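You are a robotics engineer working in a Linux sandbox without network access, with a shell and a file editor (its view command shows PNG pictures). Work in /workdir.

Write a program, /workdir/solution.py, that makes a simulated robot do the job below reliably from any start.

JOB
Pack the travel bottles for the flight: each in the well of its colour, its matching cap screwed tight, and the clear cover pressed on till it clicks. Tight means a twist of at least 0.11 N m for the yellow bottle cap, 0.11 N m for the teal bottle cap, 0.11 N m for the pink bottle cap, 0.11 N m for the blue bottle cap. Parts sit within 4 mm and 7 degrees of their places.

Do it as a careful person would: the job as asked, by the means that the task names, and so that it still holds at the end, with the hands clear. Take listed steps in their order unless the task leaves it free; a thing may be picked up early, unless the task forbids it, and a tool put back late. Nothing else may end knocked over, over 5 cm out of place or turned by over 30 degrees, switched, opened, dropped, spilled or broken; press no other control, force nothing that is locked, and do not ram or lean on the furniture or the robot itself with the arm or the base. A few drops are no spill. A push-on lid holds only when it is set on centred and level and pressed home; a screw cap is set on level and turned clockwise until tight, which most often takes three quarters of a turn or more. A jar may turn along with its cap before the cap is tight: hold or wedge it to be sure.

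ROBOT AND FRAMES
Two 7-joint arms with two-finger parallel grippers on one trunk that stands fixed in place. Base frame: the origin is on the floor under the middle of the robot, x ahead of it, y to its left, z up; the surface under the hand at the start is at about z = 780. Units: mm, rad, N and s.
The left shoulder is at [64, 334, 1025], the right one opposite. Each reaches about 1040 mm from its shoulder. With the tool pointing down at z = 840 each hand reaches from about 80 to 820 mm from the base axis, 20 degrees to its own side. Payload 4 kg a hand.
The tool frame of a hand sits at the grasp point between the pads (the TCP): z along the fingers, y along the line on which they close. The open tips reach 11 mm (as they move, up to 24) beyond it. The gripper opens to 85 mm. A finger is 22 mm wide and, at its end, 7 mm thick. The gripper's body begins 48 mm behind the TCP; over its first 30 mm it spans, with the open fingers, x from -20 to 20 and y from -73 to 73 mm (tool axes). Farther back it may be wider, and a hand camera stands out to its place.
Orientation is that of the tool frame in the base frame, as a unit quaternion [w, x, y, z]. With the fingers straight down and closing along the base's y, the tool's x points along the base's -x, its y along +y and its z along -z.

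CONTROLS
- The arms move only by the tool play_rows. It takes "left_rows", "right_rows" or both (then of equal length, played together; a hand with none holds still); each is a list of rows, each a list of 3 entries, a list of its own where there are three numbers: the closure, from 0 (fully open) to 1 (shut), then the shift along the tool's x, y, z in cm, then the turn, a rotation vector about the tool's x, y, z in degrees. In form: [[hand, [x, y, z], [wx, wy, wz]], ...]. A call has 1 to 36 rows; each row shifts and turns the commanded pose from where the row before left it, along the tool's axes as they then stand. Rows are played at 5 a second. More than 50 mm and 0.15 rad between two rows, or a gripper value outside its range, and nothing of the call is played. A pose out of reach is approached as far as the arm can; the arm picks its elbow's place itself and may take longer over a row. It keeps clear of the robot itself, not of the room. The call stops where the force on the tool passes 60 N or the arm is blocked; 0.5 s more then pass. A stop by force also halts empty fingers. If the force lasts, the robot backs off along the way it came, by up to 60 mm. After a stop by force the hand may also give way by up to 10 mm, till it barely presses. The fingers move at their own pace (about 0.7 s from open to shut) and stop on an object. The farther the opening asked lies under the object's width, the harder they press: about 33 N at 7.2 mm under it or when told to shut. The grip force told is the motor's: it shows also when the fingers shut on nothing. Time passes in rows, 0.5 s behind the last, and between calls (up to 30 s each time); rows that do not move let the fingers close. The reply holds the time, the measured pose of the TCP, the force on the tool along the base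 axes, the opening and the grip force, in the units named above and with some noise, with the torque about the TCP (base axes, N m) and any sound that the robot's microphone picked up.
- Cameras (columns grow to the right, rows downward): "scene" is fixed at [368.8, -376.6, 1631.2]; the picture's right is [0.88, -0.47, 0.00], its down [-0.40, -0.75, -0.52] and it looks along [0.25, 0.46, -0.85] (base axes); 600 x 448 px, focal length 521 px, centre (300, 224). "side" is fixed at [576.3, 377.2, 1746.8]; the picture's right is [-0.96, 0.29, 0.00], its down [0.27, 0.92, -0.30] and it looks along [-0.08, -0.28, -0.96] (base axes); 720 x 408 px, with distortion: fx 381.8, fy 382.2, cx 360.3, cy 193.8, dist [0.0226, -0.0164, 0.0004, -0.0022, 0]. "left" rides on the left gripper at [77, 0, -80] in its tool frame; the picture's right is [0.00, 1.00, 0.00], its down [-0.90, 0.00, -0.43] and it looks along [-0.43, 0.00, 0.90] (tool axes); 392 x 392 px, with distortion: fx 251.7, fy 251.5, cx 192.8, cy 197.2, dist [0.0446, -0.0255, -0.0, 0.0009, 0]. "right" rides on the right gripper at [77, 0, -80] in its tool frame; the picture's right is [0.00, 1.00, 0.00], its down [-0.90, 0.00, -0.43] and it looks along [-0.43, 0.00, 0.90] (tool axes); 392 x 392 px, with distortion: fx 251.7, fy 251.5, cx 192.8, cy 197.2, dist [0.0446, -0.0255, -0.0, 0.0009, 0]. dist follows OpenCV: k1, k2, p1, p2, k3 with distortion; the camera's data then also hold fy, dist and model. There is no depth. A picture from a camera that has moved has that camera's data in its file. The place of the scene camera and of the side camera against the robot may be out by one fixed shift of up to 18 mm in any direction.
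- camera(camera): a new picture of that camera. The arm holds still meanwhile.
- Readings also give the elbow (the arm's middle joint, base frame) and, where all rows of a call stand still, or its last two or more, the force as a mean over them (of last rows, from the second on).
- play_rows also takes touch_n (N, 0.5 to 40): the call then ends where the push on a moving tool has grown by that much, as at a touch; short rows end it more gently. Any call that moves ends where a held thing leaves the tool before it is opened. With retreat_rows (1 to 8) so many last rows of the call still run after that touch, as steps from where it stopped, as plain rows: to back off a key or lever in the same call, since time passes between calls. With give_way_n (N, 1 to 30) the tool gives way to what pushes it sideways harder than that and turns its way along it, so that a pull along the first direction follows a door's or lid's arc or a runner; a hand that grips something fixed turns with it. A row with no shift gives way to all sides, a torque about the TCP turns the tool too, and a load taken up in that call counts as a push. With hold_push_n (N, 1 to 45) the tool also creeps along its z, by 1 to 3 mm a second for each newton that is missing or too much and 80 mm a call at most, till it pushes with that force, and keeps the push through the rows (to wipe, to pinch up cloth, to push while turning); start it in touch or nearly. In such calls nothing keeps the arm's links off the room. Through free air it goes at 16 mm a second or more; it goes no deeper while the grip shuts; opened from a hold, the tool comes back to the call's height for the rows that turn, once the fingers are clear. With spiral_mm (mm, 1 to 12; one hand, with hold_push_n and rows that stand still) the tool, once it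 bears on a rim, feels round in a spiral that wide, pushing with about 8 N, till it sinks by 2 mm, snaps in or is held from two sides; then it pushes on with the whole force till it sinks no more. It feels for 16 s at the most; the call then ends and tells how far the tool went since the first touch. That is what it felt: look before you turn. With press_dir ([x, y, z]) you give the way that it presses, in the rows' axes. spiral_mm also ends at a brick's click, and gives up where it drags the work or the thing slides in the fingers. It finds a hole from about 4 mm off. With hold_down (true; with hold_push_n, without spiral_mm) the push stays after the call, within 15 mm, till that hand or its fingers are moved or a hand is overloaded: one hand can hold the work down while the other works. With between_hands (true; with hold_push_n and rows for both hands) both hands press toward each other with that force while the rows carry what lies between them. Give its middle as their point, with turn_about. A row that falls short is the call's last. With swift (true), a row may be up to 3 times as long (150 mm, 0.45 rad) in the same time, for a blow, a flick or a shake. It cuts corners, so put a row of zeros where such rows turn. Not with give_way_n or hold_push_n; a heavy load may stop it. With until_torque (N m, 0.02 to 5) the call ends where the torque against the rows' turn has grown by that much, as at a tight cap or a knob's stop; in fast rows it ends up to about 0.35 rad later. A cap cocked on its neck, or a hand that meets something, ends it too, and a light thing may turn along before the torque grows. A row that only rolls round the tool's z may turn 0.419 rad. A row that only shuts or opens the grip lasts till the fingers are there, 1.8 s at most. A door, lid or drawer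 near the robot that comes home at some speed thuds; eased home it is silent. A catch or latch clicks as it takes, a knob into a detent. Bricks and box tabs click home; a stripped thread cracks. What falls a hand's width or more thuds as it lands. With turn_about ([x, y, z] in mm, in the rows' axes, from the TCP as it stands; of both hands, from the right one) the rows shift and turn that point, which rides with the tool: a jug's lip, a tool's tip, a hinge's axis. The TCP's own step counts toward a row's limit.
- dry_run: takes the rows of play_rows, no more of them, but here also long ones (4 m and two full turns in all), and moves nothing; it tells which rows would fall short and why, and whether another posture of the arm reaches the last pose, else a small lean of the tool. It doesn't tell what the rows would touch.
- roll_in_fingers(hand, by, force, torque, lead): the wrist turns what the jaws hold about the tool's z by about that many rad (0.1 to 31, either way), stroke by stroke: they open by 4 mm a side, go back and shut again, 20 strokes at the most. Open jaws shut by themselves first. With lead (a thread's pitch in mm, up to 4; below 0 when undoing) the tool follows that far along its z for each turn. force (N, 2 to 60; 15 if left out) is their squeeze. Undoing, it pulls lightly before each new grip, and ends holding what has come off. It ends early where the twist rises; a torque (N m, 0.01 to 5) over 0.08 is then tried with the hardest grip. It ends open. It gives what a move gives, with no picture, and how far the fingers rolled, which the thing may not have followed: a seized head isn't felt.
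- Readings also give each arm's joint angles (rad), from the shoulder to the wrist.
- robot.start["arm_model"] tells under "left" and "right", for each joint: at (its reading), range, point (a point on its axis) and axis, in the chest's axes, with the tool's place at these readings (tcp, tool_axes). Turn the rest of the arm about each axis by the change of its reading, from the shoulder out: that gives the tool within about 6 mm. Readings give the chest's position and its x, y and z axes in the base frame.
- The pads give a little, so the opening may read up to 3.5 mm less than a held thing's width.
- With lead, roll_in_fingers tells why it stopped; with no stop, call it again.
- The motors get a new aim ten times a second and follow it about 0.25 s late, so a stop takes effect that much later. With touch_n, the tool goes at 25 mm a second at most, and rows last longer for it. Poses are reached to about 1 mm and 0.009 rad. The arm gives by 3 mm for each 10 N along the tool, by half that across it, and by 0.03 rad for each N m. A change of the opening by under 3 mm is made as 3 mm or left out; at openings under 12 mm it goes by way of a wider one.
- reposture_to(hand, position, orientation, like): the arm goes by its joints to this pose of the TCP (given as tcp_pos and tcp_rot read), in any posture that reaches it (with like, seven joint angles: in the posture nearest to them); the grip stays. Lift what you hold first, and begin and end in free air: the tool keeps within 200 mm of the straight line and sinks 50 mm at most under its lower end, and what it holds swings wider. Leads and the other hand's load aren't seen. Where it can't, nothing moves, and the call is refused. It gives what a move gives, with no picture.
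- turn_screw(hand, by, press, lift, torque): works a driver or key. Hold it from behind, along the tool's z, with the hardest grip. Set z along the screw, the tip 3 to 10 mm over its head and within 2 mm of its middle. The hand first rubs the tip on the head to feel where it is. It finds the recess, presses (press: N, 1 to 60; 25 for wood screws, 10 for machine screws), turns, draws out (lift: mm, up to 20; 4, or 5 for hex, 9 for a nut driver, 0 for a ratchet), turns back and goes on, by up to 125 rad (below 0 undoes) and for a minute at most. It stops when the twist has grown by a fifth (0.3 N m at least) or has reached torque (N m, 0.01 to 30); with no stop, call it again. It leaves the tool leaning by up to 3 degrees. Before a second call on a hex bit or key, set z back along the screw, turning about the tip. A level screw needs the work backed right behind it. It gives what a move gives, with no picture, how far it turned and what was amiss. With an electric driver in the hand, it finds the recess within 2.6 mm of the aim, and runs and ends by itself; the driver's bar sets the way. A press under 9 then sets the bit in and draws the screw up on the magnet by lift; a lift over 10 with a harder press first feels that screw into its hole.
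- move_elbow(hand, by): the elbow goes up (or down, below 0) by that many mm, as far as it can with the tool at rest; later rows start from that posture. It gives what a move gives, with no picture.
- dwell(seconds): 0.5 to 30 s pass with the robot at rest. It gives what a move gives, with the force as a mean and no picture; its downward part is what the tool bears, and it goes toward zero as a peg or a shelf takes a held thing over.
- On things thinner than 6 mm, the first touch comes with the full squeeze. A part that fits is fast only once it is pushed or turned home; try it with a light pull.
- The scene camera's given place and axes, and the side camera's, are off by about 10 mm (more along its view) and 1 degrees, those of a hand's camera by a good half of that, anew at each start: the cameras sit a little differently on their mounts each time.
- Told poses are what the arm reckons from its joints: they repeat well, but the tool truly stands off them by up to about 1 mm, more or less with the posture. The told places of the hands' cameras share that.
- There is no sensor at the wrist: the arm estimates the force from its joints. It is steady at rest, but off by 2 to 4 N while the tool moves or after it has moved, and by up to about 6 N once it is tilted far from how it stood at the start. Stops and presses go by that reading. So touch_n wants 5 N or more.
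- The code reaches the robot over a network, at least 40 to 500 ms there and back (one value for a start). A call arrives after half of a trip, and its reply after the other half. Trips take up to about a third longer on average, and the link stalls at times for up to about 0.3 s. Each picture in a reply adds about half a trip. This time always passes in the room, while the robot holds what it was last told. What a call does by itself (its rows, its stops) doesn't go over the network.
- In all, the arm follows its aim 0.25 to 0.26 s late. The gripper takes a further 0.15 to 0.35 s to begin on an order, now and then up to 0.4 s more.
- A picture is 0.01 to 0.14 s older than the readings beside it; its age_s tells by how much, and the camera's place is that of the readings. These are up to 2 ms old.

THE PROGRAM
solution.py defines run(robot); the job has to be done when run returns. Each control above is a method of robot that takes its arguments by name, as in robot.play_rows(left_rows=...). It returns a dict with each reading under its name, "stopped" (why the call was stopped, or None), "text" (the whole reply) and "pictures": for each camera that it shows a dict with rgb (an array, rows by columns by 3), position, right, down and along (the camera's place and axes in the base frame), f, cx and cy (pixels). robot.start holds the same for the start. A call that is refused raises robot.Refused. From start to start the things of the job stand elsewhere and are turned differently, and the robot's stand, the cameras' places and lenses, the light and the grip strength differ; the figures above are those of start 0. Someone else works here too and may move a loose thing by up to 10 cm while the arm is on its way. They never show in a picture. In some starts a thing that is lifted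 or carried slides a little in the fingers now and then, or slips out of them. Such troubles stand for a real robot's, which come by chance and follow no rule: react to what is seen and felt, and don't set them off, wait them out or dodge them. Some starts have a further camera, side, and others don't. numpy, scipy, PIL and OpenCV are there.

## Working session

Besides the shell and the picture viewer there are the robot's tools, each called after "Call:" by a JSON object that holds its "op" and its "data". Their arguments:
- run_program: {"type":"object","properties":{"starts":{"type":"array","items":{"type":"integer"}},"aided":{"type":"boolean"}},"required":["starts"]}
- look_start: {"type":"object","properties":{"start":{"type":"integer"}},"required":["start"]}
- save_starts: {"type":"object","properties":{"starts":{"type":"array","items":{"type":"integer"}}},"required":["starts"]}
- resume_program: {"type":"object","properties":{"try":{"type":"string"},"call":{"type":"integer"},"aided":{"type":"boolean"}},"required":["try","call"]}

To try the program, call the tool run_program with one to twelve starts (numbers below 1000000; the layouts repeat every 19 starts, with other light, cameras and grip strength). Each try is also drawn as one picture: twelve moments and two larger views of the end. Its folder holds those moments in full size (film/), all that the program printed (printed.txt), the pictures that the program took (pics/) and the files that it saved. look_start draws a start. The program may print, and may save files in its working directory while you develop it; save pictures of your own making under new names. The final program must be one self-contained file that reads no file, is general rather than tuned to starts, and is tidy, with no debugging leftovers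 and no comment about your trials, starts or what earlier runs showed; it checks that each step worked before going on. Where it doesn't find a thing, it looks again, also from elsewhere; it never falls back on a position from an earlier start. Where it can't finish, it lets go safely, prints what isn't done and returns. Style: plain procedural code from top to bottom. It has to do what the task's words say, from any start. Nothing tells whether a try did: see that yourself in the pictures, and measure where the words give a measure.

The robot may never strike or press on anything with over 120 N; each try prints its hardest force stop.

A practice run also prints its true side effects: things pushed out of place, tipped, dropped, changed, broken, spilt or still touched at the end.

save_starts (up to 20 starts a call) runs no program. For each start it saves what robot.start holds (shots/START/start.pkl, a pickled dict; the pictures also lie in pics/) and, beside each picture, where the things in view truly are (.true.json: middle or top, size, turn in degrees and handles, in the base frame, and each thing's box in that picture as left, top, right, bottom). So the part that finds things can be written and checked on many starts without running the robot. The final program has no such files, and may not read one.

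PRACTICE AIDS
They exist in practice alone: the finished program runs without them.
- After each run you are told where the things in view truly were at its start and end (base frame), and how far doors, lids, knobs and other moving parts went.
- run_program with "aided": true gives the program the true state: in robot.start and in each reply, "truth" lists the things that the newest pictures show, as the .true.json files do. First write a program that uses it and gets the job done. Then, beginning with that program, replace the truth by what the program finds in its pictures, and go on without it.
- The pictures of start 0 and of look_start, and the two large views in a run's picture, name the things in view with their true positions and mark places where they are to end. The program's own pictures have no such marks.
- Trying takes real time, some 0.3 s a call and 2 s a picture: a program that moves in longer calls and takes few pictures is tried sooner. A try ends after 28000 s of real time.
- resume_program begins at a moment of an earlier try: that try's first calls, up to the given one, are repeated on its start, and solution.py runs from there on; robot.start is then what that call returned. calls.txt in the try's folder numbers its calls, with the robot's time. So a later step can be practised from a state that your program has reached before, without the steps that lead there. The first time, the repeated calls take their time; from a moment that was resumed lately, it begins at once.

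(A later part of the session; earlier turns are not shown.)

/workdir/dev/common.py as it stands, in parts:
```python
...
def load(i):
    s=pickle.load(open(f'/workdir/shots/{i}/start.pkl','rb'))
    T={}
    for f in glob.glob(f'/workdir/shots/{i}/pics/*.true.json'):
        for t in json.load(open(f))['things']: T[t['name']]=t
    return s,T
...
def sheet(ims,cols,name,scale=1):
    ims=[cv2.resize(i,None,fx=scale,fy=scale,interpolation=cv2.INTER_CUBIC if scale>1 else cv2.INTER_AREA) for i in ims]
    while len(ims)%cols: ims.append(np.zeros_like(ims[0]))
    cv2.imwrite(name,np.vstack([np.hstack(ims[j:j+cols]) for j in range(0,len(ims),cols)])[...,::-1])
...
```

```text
start 3: the program ran to its end; ended at 110 s after 62 calls; force stops 0; side effects: none; picture: runs/011_start3/film.png
truly, at the start (base frame, mm): bottle caddy middle [695.0, -110.0, 805.0], turned -90.0 degrees; yellow travel bottle middle [755.0, -410.0, 834.0], turned -90.0 degrees; teal travel bottle middle [645.0, -320.0, 834.0], turned -90.0 degrees; pink travel bottle middle [492.0, -379.0, 798.0], turned -20.0 degrees; blue travel bottle middle [755.0, -320.0, 834.0], turned -90.0 degrees; yellow bottle cap middle [550.0, 141.0, 795.0], turned 179.0 degrees; teal bottle cap middle [625.0, 220.0, 799.0], turned -90.0 degrees; pink bottle cap middle [597.0, 309.0, 799.0], turned 112.0 degrees; blue bottle cap middle [547.0, 211.0, 795.0], turned -89.0 degrees; clear caddy cover middle [795.0, 170.0, 852.0], turned -90.0 degrees; grey felt board middle [725.0, -110.0, 784.0], turned -90.0 degrees
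truly, at the end (base frame, mm): bottle caddy middle [695.0, -110.0, 805.0], turned -90.0 degrees; yellow travel bottle middle [755.0, -410.0, 834.0], turned -90.0 degrees; teal travel bottle middle [645.0, -320.0, 834.0], turned -90.0 degrees; pink travel bottle middle [492.0, -379.0, 798.0], turned -20.0 degrees; blue travel bottle middle [755.0, -320.0, 834.0], turned -90.0 degrees; yellow bottle cap middle [550.0, 141.0, 795.0], turned 179.0 degrees; teal bottle cap middle [625.0, 220.0, 799.0], turned -90.0 degrees; pink bottle cap middle [597.0, 309.0, 799.0], turned 112.0 degrees; blue bottle cap middle [547.0, 211.0, 795.0], turned -89.0 degrees; clear caddy cover middle [795.0, 170.0, 852.0], turned -90.0 degrees
truly, parts that move: iron heat dial turns from 0 (shut) to 270 (open) degrees: 0 at the start, 0 to 0 on the way, 0 at the end
r 11 [ 685. -150.  935.   80.   20.] [ 0.9 -0.1  0.3  0.6  0.4] [-0.2  0.9 -0.7  1.   0.2  1.2  1.1] 
37.5 r 19 [655. -80. 945. -55.  12.] [ 0.4  0.6 -0.3 -0.5  0.1] [ 0.6  0.9  0.2  0.8  0.1  1.4 -1.4] 
40.8 r 9 [ 595. -150.  905.    0.   50.] [ 0.1 -0.5  1.1  0.4 -0.1] [ 1.3  0.9  1.2  2.2  0.8 -0.5 -1.5] 
46.2 r 11 [ 755. -410.  925.    0.   15.] [ 0.2  0.7 -0.5 -0.4  0.1] [-0.4  0.9 -0.6  1.   0.5  1.1 -0.1] 
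49.2 r 6 [ 645. -320.  925.    0.   15.] [-0.7 -2.4 -0.2  0.2 -0.2] [-0.3  0.7 -0.6  1.5  0.5  0.9 -0.4] 
51.6 r 7 [ 492. -379.  880.    0.   15.] [-0.4  0.9  0.   0.2  0.1] [-0.6  0.4 -0.6  2.1  0.5  0.5 -0.3] 
54.6 r 10 [ 755. -320.  925.    0.   15.] [ 2.1 -0.8  1.3 -0.2  0.2] [-0.2  0.9 -0.6  1.   0.5  1.1 -0.3] 
58.2 r 12 [ 400. -430. 1100.    0.   25.] [-0.7 -0.6  0.5  0.2 -0.3] [-1.1 -0.2 -0.5  1.9 -0.4  1.1  0.7] 
60.9 l 6 [450. 250. 900.   0.  20.] [-0.3  0.8 -0.5  0.   0. ] [ 0.1  0.2 -0.3  2.2  0.4  0.4 -0.7] 
63.3 l 1 [450. 250. 900.   0.  20.] [-0.6 -0.3  0.7  0.   0. ] [ 0.1  0.2 -0.3  2.2  0.4  0.4 -0.7] 
65.9 l 7 [ 430.   80. 1100.    0.   25.] [ 0.   0.1  0.4 -0.2 -0.2] [ 0.4  0.1 -0.4  1.7  0.4  1.1 -1. ] 
69.0 l 7 [ 675.  150. 1030.    0.   15.] [ 0.6  0.3  1.7 -0.1  0.1] [ 0.2  0.7 -0.3  1.   0.3  1.2 -0.5] 
72.0 l 6 [675. -80. 935.   0.  22.] [ 1.1  0.5 -1.5  0.3 -0.1] [ 0.6  0.9 -0.2  0.8  0.5  1.1 -0.9] 
73.8 l 4 [ 635.  -80. 1065.    0.   25.] [-1.3  0.   0.1 -0.3 -0. ] [ 0.7  0.8 -0.2  0.8  0.5  1.3 -0.8] 
77.0 l 11 [685. -70. 935. -80.  20.] [ 1.   0.3  0.1  0.1 -0. ] [ 0.3  1.1 -0.7  0.6  0.4  1.3  0.8] 
81.9 l 19 [ 655. -140.  945.   55.   12.] [-56.8  53.1   0.2  -0.   -0.2] [ 0.7  1.1 -0.1  0.4  0.3  1.7 -1.7] 
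84.7 l 9 [595. -70. 905.   0.  50.] [-0.5 -0.7  0.6 -0.  -0.3] [ 1.1  0.7  0.2  1.7  1.2  0.5 -2. ] 
87.9 l 11 [550. 141. 860.   0.  20.] [0.7 0.5 0.5 0.3 0.2] [ 0.4  0.6 -0.1  1.9  0.5  0.5 -0.9] 
92.8 l 19 [625. 220. 860. -90.   5.] [-0.6  0.3 -0.2 -0.1 -0.1] [-0.2  0.9 -0.7  1.3  0.5  1.1  1.1] 
95.5 l 9 [597. 309. 860. -90.   5.] [ 1.  -0.7  0.2 -0.1 -0.1] [-0.4  0.8 -0.7  1.4  0.5  1.1  1.2] 
100.3 l 19 [547. 211. 860.   0.  20.] [-0.4  0.1 -0.5 -0.1  0. ] [ 0.2  0.5 -0.1  2.   0.5  0.4 -0.7] 
103.5 l 11 [ 795.  170. 1010.    0.   25.] [ 0.   0.7  0.4 -0.1 -0.2] [ 0.2  0.8 -0.2  0.8  0.3  1.1 -0.4] 
106.3 l 5 [785. 170. 975.   0.  40.] [ 0.  -0.1 -0.1  0.1 -0. ] [ 0.2  0.7 -0.2  1.3  0.6  0.5 -0.8] 
110.1 l 14 [ 400.  430. 1100.    0.   25.] [-2.2 -1.  -2.4  0.2  0.1] [-0.7 -0.2 -0.2  1.9 -0.3  1.   0.6]

start 15: the program ran to its end; ended at 106 s after 62 calls; force stops 0; side effects: none; picture: runs/011_start15/film.png
truly, at the start (base frame, mm): bottle caddy middle [595.0, -110.0, 805.0], turned -90.0 degrees; yellow travel bottle middle [655.0, -410.0, 834.0], turned -90.0 degrees; teal travel bottle middle [545.0, -320.0, 834.0], turned -90.0 degrees; pink travel bottle middle [545.0, -410.0, 834.0], turned -90.0 degrees; blue travel bottle middle [655.0, -320.0, 834.0], turned -90.0 degrees; yellow bottle cap middle [448.0, 41.0, 795.0], turned -55.0 degrees; teal bottle cap middle [507.0, 309.0, 799.0], turned -174.0 degrees; pink bottle cap middle [585.0, 150.0, 799.0], turned -90.0 degrees; blue bottle cap middle [449.0, 129.0, 795.0], turned -93.0 degrees; clear caddy cover middle [695.0, 170.0, 852.0], turned -90.0 degrees; grey felt board middle [625.0, -110.0, 784.0], turned -90.0 degrees
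truly, at the end (base frame, mm): bottle caddy middle [595.0, -110.0, 805.0], turned -90.0 degrees; yellow travel bottle middle [655.0, -410.0, 834.0], turned -90.0 degrees; teal travel bottle middle [545.0, -320.0, 834.0], turned -90.0 degrees; pink travel bottle middle [545.0, -410.0, 834.0], turned -90.0 degrees; blue travel bottle middle [655.0, -320.0, 834.0], turned -90.0 degrees; yellow bottle cap middle [448.0, 41.0, 795.0], turned -55.0 degrees; teal bottle cap middle [507.0, 309.0, 799.0], turned -174.0 degrees; pink bottle cap middle [585.0, 150.0, 799.0], turned -90.0 degrees; blue bottle cap middle [449.0, 129.0, 795.0], turned -93.0 degrees; clear caddy cover middle [695.0, 170.0, 852.0], turned -90.0 degrees
truly, parts that move: left hasp turns from 0 (shut) to 100 (open) degrees: 100 at the start, 100 to 100 on the way, 100 at the end
4 r 11 [ 585. -150.  935.   80.   20.] [-0.2  0.6  0.2 -0.3 -0.1] [-0.2  0.7 -0.6  1.5  0.1  1.   1.1] 
39.9 r 18 [555. -80. 945. -55.  12.] [-1.   0.   0.   0.3 -0. ] [ 0.7  0.7  0.3  1.3  0.   1.2 -1.5] 
43.2 r 9 [ 495. -150.  905.    0.   50.] [ 0.  -0.5  1.1 -0.1  0.2] [ 1.6  0.9  1.5  2.4  0.8 -0.5 -1.6] 
47.4 r 11 [ 655. -410.  925.    0.   15.] [ 0.4  0.4 -1.1  0.1 -0.1] [ 0.4  0.8  1.1  1.5  2.2 -1.1 -2.3] 
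49.7 r 6 [ 545. -320.  925.    0.   15.] [-0.4  0.2  0.3  0.1  0.1] [ 0.8  0.6  1.3  1.9  2.3 -0.9 -2.4] 
51.6 r 5 [ 545. -410.  925.    0.   15.] [ 0.4 -0.3 -0.1  0.2  0.1] [ 0.6  0.6  1.2  1.8  2.2 -1.  -2.2] 
53.6 r 6 [ 655. -320.  925.    0.   15.] [ 1.4 -0.2  0.4 -0.1 -0.2] [ 0.6  0.8  1.2  1.5  2.2 -1.1 -2.5] 
56.6 r 10 [ 400. -430. 1100.    0.   25.] [-0.9  1.4 -0.8 -0.1 -0. ] [ 1.5  0.4  2.4  2.   2.5 -1.2 -2.1] 
59.2 l 6 [450. 250. 900.   0.  20.] [ 0.2  1.3  0.7  0.4 -0.1] [ 0.1  0.2 -0.2  2.2  0.4  0.4 -0.7] 
61.6 l 1 [450. 250. 900.   0.  20.] [-0.3 -0.5 -0.3 -0.1 -0.1] [ 0.1  0.2 -0.2  2.2  0.4  0.4 -0.7] 
64.6 l 7 [ 430.   80. 1100.    0.   25.] [ 0.   0.3 -0.3 -0.   0.2] [ 0.4  0.1 -0.4  1.7  0.4  1.1 -1. ] 
67.2 l 5 [ 575.  150. 1030.    0.   15.] [-0.2 -0.8  0.6  0.  -0.1] [ 0.2  0.4 -0.3  1.4  0.3  1.1 -0.6] 
69.2 l 6 [575. -80. 935.   0.  22.] [ 0.2 -0.9 -0.6  0.4 -0.1] [ 0.7  0.7 -0.2  1.2  0.5  1.  -1.1] 
71.5 l 4 [ 535.  -80. 1065.    0.   25.] [ 0.   1.5  0.5 -0.2  0.1] [ 0.7  0.6 -0.2  1.1  0.5  1.2 -1. ] 
74.7 l 11 [585. -70. 935. -80.  20.] [ 0.3  0.7 -0.3 -0.3 -0.2] [ 0.2  0.9 -0.8  1.1  0.4  1.1  0.6] 
79.4 l 19 [ 555. -140.  945.   55.   12.] [-5.5  5.5 -0.5  0.2  0.3] [ 0.8  1.1 -0.   0.4  0.2  1.7 -1.8] 
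82.0 l 9 [495. -70. 905.   0.  50.] [ 0.2  1.   1.1 -0.1 -0.1] [ 1.4  0.7  0.4  1.9  1.2  0.6 -2.2] 
84.8 l 9 [448.  41. 860.   0.  20.] [-1.   0.2 -1.   0.1  0. ] [ 0.6  0.5 -0.3  1.9  0.8  0.6 -1.4] 
89.5 l 19 [507. 309. 860. -90.   5.] [ 0.1 -1.1  0.9  0.1 -0.1] [-0.7  0.9 -1.1  1.8  0.8  1.1  0.9] 
92.5 l 11 [585. 150. 860. -90.   5.] [-0.3 -0.5  0.6  0.1 -0.1] [-0.2  1.  -1.   1.4  0.8  1.2  0.7] 
97.1 l 19 [449. 129. 860.   0.  20.] [ 0.3  0.7 -0.6 -0.2  0.2] [ 0.3  0.5 -0.5  2.1  1.   0.5 -1.5] 
100.2 l 11 [ 695.  170. 1010.    0.   25.] [ 0.5  0.2  0.   0.1 -0. ] [-0.   0.7 -0.6  1.3  0.6  1.  -0.7] 
102.0 l 5 [685. 170. 975.   0.  40.] [-0.5 -0.3  0.6 -0.1 -0.2] [ 0.2  0.5 -0.3  1.7  1.   0.5 -1.1] 
105.5 l 12 [ 400.  430. 1100.    0.   25.] [-0.6 -0.3 -1.8 -0.2  0.4] [-0.8 -0.2 -0.3  1.9 -0.3  1.   0.7]
```

```bash
cd /workdir && ls && ls dev runs && cat dev/common.py && cat dev/lib2.py
```

```text
dev
pics
runs
shots
solution.py
start0
dev:
a.png
b.png
c.png
common.py
lib0.py
lib1.py
lib2.py
sheet0.png
sheet1.png
sheet2.png
t1.py
t2.py
t3.py
t4.py
t5.py

runs:
002_start0
003_start8
004_start8
005_start8
006_start8
007_start8
008_start8
009_start8
011_start0
011_start12
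011_start13
011_start15
011_start157
011_start20
011_start3
011_start5
011_start62
011_start81
import pickle,json,glob,numpy as np
def load(i):
    s=pickle.load(open(f'/workdir/shots/{i}/start.pkl','rb'))
    T={}
    for f in glob.glob(f'/workdir/shots/{i}/pics/*.true.json'):
        for t in json.load(open(f))['things']: T[t['name']]=t
    return s,T
def brief(T):
    o=[]
    for n in sorted(T,key=lambda n:n.split()[-1]+n):
        t=T[n]
        if 'yaw' not in t: continue
        w=n.split(); nm=w[0][0]+w[-1][:3]
        o.append(f"{nm}({t['centre'][0]:.0f},{t['centre'][1]:.0f},{t['centre'][2]:.0f} y{t['yaw']:.0f}"+(f" T{t['tilt']}" if t['tilt'] else '')+")")
    return ' '.join(o)
import cv2
def sheet(ims,cols,name,scale=1):
    ims=[cv2.resize(i,None,fx=scale,fy=scale,interpolation=cv2.INTER_CUBIC if scale>1 else cv2.INTER_AREA) for i in ims]
    while len(ims)%cols: ims.append(np.zeros_like(ims[0]))
    cv2.imwrite(name,np.vstack([np.hstack(ims[j:j+cols]) for j in range(0,len(ims),cols)])[...,::-1])
import os
def allstarts(): return sorted(int(d) for d in os.listdir('/workdir/shots'))
def proj0(p,P):
    R=np.array([p['right'],p['down'],p['along']]); q=(np.atleast_2d(P)-p['position'])@R.T
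    x=q[:,:2]/q[:,2:]; r2=(x**2).sum(1,keepdims=True); k=p.get('dist',[0]*5)
    x=x*(1+k[0]*r2+k[1]*r2*r2)
    return x*[p['f'],p.get('fy',p['f'])]+[p['cx'],p['cy']]
import numpy as np, cv2, pickle, time
from scipy.spatial.transform import Rotation as Rot
LAST={}; WIDTH={'left':85,'right':85}
SH={'left':np.array([60,330,1025.]),'right':np.array([60,-330,1025.])}
def axes(yaw,lean): return Rot.from_euler('ZYX',[yaw,-lean,180],degrees=True).as_matrix()
def keep(r): LAST.update(r); return r
def frame(h): return np.array(LAST[h+'_tcp_pos'],float),Rot.from_quat(np.roll(LAST[h+'_tcp_rot'],-1)).as_matrix()
def pose(h):
    p,R=frame(h); return np.r_[p,np.degrees([np.arctan2(R[0,1],-R[1,1]),np.arctan2(R[2,0],-R[2,2])])]
def clamp(h,s,lim=722):
    w=s[:3]-309.5*axes(*s[3:])[:,2]-SH[h]; r=np.hypot(*w[:2]); m=np.sqrt(lim**2-w[2]**2)
    s=s.copy()
    if r>m: s[:2]-=w[:2]*(1-m/r)
    return s
def go(robot,h,*stops,width=None,step=42,turn=7.5,**kw):
    if width is not None: WIDTH[h]=width
    p,R=frame(h); a=pose(h); rows=[]
    for b in stops:
        b=np.array(b,float)
        n=int(np.ceil(max(np.linalg.norm(b[:3]-a[:3])/step,np.hypot(*(b-a)[3:])/turn,1e-3)))
        for s in np.linspace(a,b,n+1)[1:]:
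            s=clamp(h,s); R1=axes(*s[3:])
            rows.append([1-WIDTH[h]/85,(R.T@(s[:3]-p)/10).tolist(),Rot.from_matrix(R.T@R1).as_rotvec(degrees=True).tolist()]); p,R=s[:3],R1
        a=b
    for i in range(0,len(rows),36):
        r=keep(robot.play_rows(**{h+'_rows':rows[i:i+36]},**kw))
        if r['stopped']: break
    print(r['t'],h[0],len(rows),a.round(),(pose(h)-a).round(1),np.round(r[h+'_joint angles'],1),r['stopped'] or '')
SHOTS=[]
def snap(robot,h,tag):
    r=keep(robot.camera(camera=h)); SHOTS.append(dict(tag=tag,hand=h,r=r))
def travel(robot,h,b,z=960,**kw):
    a=pose(h); b=np.array(b,float)
    go(robot,h,np.r_[a[:2],max(z,a[2]),a[3:]],np.r_[b[:2],max(z,b[2]),b[3:]],b,**kw)
def run(robot):
    keep(robot.start); T={t['name']:t for t in robot.start['truth']}
    c=np.array(T['bottle caddy']['centre'])
    for h,s in (('left',1),('right',-1)):
        keep(robot.reposture_to(hand=h,position=[430,330*s,1100],orientation=np.roll(Rot.from_matrix(axes(0,25)).as_quat(),1).tolist(),like=[0,0,0,1.7,0,1,0]))
    for h,s in (('left',1),('right',-1)):
        snap(robot,h,'survey')
    for h,s in (('right',-1),('left',1)):
        go(robot,h,[450,250*s,900,0,20]); snap(robot,h,'fingers')
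        go(robot,h,[450,250*s,900,0,20],width=45); snap(robot,h,'fingers45')
        go(robot,h,[430,80*s,1100,0,25],width=85); snap(robot,h,'survey')
        go(robot,h,[c[0]-20,c[1]+260*s,1030,0,15]); snap(robot,h,'survey')
        for p in ([-20,30*s,130,0,22],[-60,30*s,260,0,25],[-10,40*s,130,-80*s,20],[-40,-30*s,140,55*s,12],[-100,40*s,100,0,50]):
            go(robot,h,np.r_[c,0,0]+p); snap(robot,h,'caddy')
        for n,t in T.items():
            p=np.array(t['centre'])
            if h=='right' and n.endswith('bottle'):
                travel(robot,h,np.r_[p[:2],925 if t['tilt']<45 else 880,0,15],width=65); snap(robot,h,n)
            if h=='left' and n.endswith('cap'):
                travel(robot,h,np.r_[p[:2],860,0 if t['tilt'] else -90,20 if t['tilt'] else 5],width=50); snap(robot,h,n)
            if h=='left' and n.endswith('cover'):
                travel(robot,h,np.r_[p[:2],1010,0,25],width=85); snap(robot,h,n)
                travel(robot,h,np.r_[p[:2]-[10,0],975,0,40],width=85); snap(robot,h,n)
        travel(robot,h,[400,430*s,1100,0,25])
    pickle.dump(dict(shots=SHOTS,truth=T),open('shots.pkl','wb'))
```

```bash
cd /workdir/dev && cat > ds.py <<'E'
import pickle,numpy as np,cv2
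from common import *
DS=[0,3,5,12,13,15,20,62,81,157]
_c={}
def ds(i):
    if i not in _c: _c[i]=pickle.load(open(f'/workdir/runs/011_start{i}/shots.pkl','rb'))
    return _c[i]
def pic(s): return s['r']['pictures'][s['hand']]
E
python -c "
from ds import *
d=ds(5)
for k,s in enumerate(d['shots']): print(k,s['hand'],s['tag'],s['r'][s['hand']+'_tcp_pos'],s['r'][s['hand']+'_opening'])
sheet([pic(s)['rgb'] for s in d['shots']],6,'a.png',0.8)
print({k:v for k,v in pic(d['shots'][0]).items() if k!='rgb'})
print(d['truth'])
"
```

```text
Traceback (most recent call last):
  File "<string>", line 4, in <module>
    for k,s in enumerate(d['shots']): print(k,s['hand'],s['tag'],s['r'][s['hand']+'_tcp_pos'],s['r'][s['hand']+'_opening'])
                                                                 ~~~~~~^^^^^^^^^^^^^^^^^^^^^^
KeyError: 'left_tcp_pos'
```

View /workdir/dev/a.png

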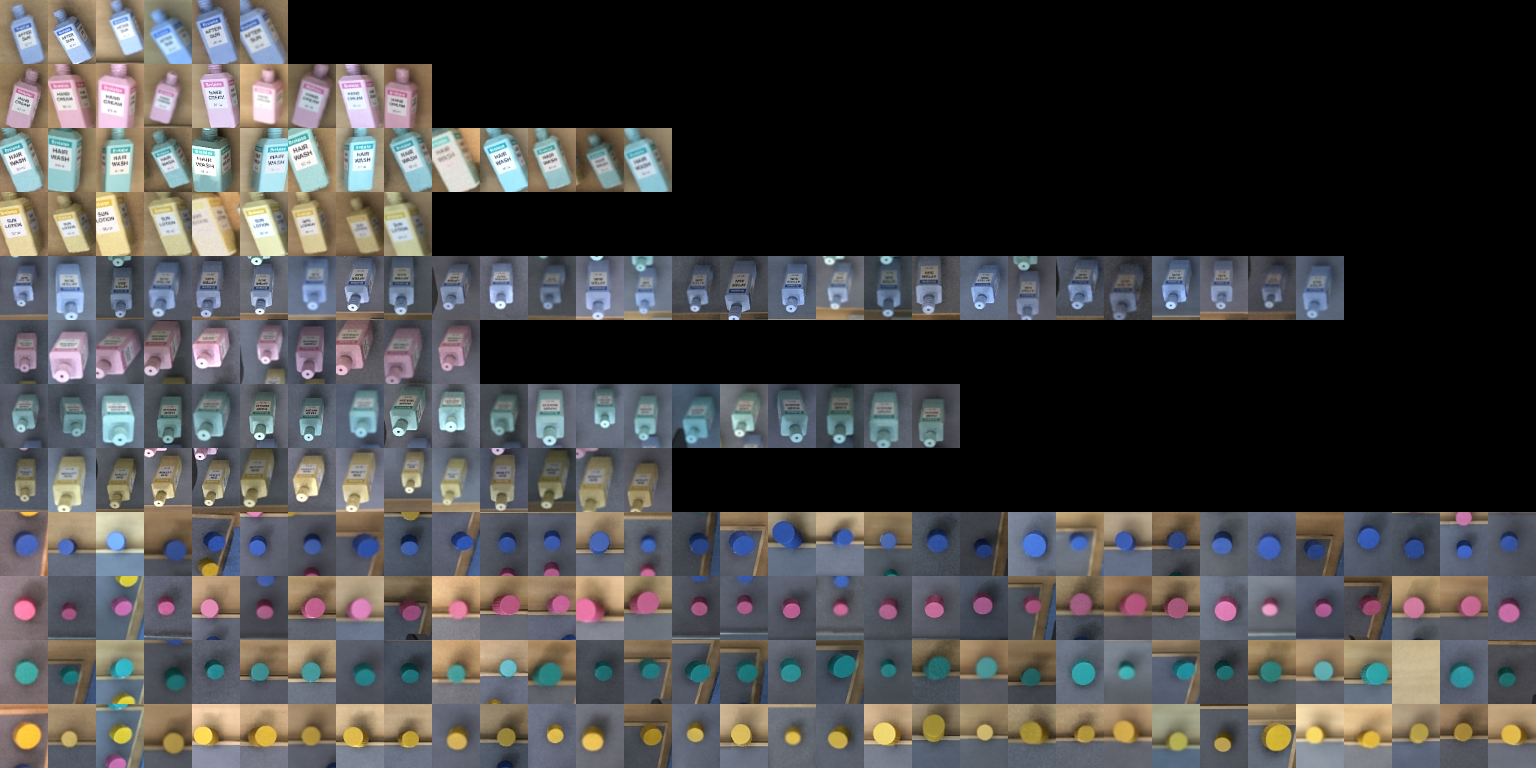

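```bash
cd /workdir/dev && python -c "
from ds import *
d=ds(5)
print({k:(v if k not in('pictures','truth') else '...') for k,v in d['shots'][0]['r'].items()})
for k,s in enumerate(d['shots']): print(k,s['hand'],s['tag'],end='; ')
sheet([pic(s)['rgb'] for s in d['shots']],6,'a.png',0.8)
print({k:v for k,v in pic(d['shots'][0]).items() if k!='rgb'})
print(d['truth']['bottle caddy'], list(d['truth']))
"
```

```text
{'stopped': None, 'text': 'taken', 'taken': '', 'truth': '...', 'pictures': '...'}
0 left survey; 1 right survey; 2 right fingers; 3 right fingers45; 4 right survey; 5 right survey; 6 right caddy; 7 right caddy; 8 right caddy; 9 right caddy; 10 right caddy; 11 right yellow travel bottle; 12 right teal travel bottle; 13 right pink travel bottle; 14 right blue travel bottle; 15 left fingers; 16 left fingers45; 17 left survey; 18 left survey; 19 left caddy; 20 left caddy; 21 left caddy; 22 left caddy; 23 left caddy; 24 left yellow bottle cap; 25 left teal bottle cap; 26 left pink bottle cap; 27 left blue bottle cap; 28 left clear caddy cover; 29 left clear caddy cover; {'position': array([ 466.4,  329.4, 1205.6]), 'right': array([-0.0024, -1.    , -0.0013]), 'down': array([-0.9999,  0.0024,  0.0111]), 'along': array([-0.0111,  0.0014, -0.9999]), 'f': 251.7, 'cx': 192.8, 'cy': 197.2, 'fy': 251.5, 'dist': array([ 0.0446, -0.0255, -0.    ,  0.0009,  0.    ]), 'model': 'radial', 'age_s': 0.03}
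{'name': 'bottle caddy', 'centre': [645.0, -160.0, 805.0], 'size': [244.0, 70.0, 32.0], 'yaw': -90.0, 'tilt': 0, 'foot_top_z': [789.0, 821.0]} ['bottle caddy', 'yellow travel bottle', 'teal travel bottle', 'pink travel bottle', 'blue travel bottle', 'yellow bottle cap', 'teal bottle cap', 'pink bottle cap', 'blue bottle cap', 'clear caddy cover', 'grey felt board']
```

View /workdir/dev/a.png

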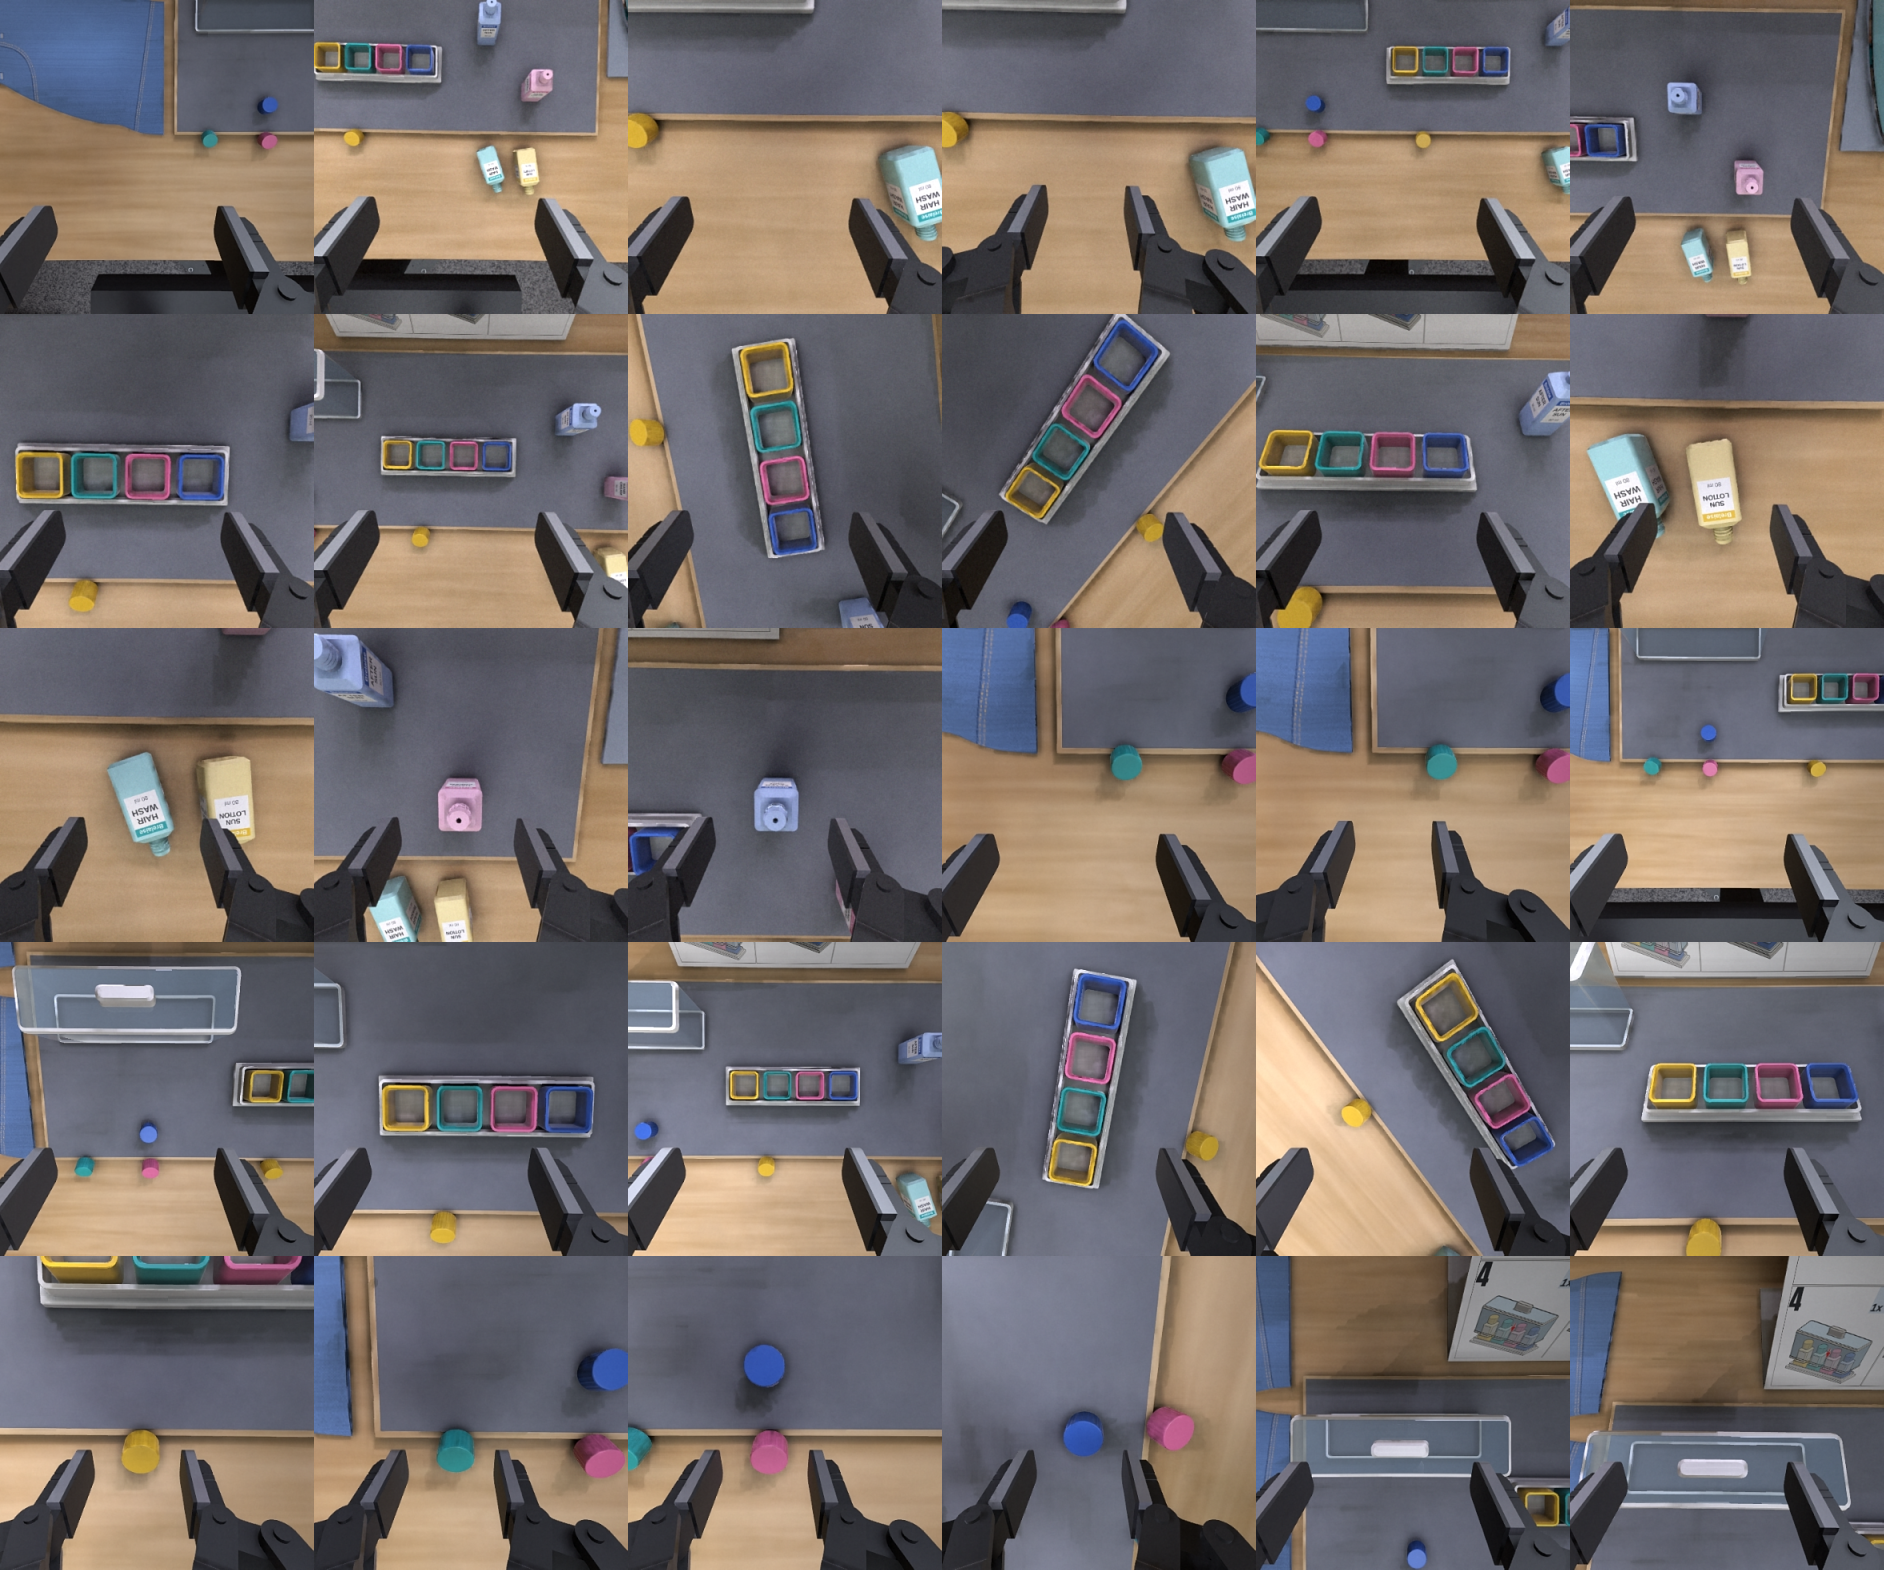

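```bash
cd /workdir/dev && python -c "
from ds import *
ims=[]
for i in [0,3,12,13,15,20,62,81,157]:
    d=ds(i); ims+=[pic(d['shots'][k])['rgb'] for k in (5,6,14,18,19,28)]
sheet(ims,9,'a.png',0.55)
"
```

```text
(no output)
```

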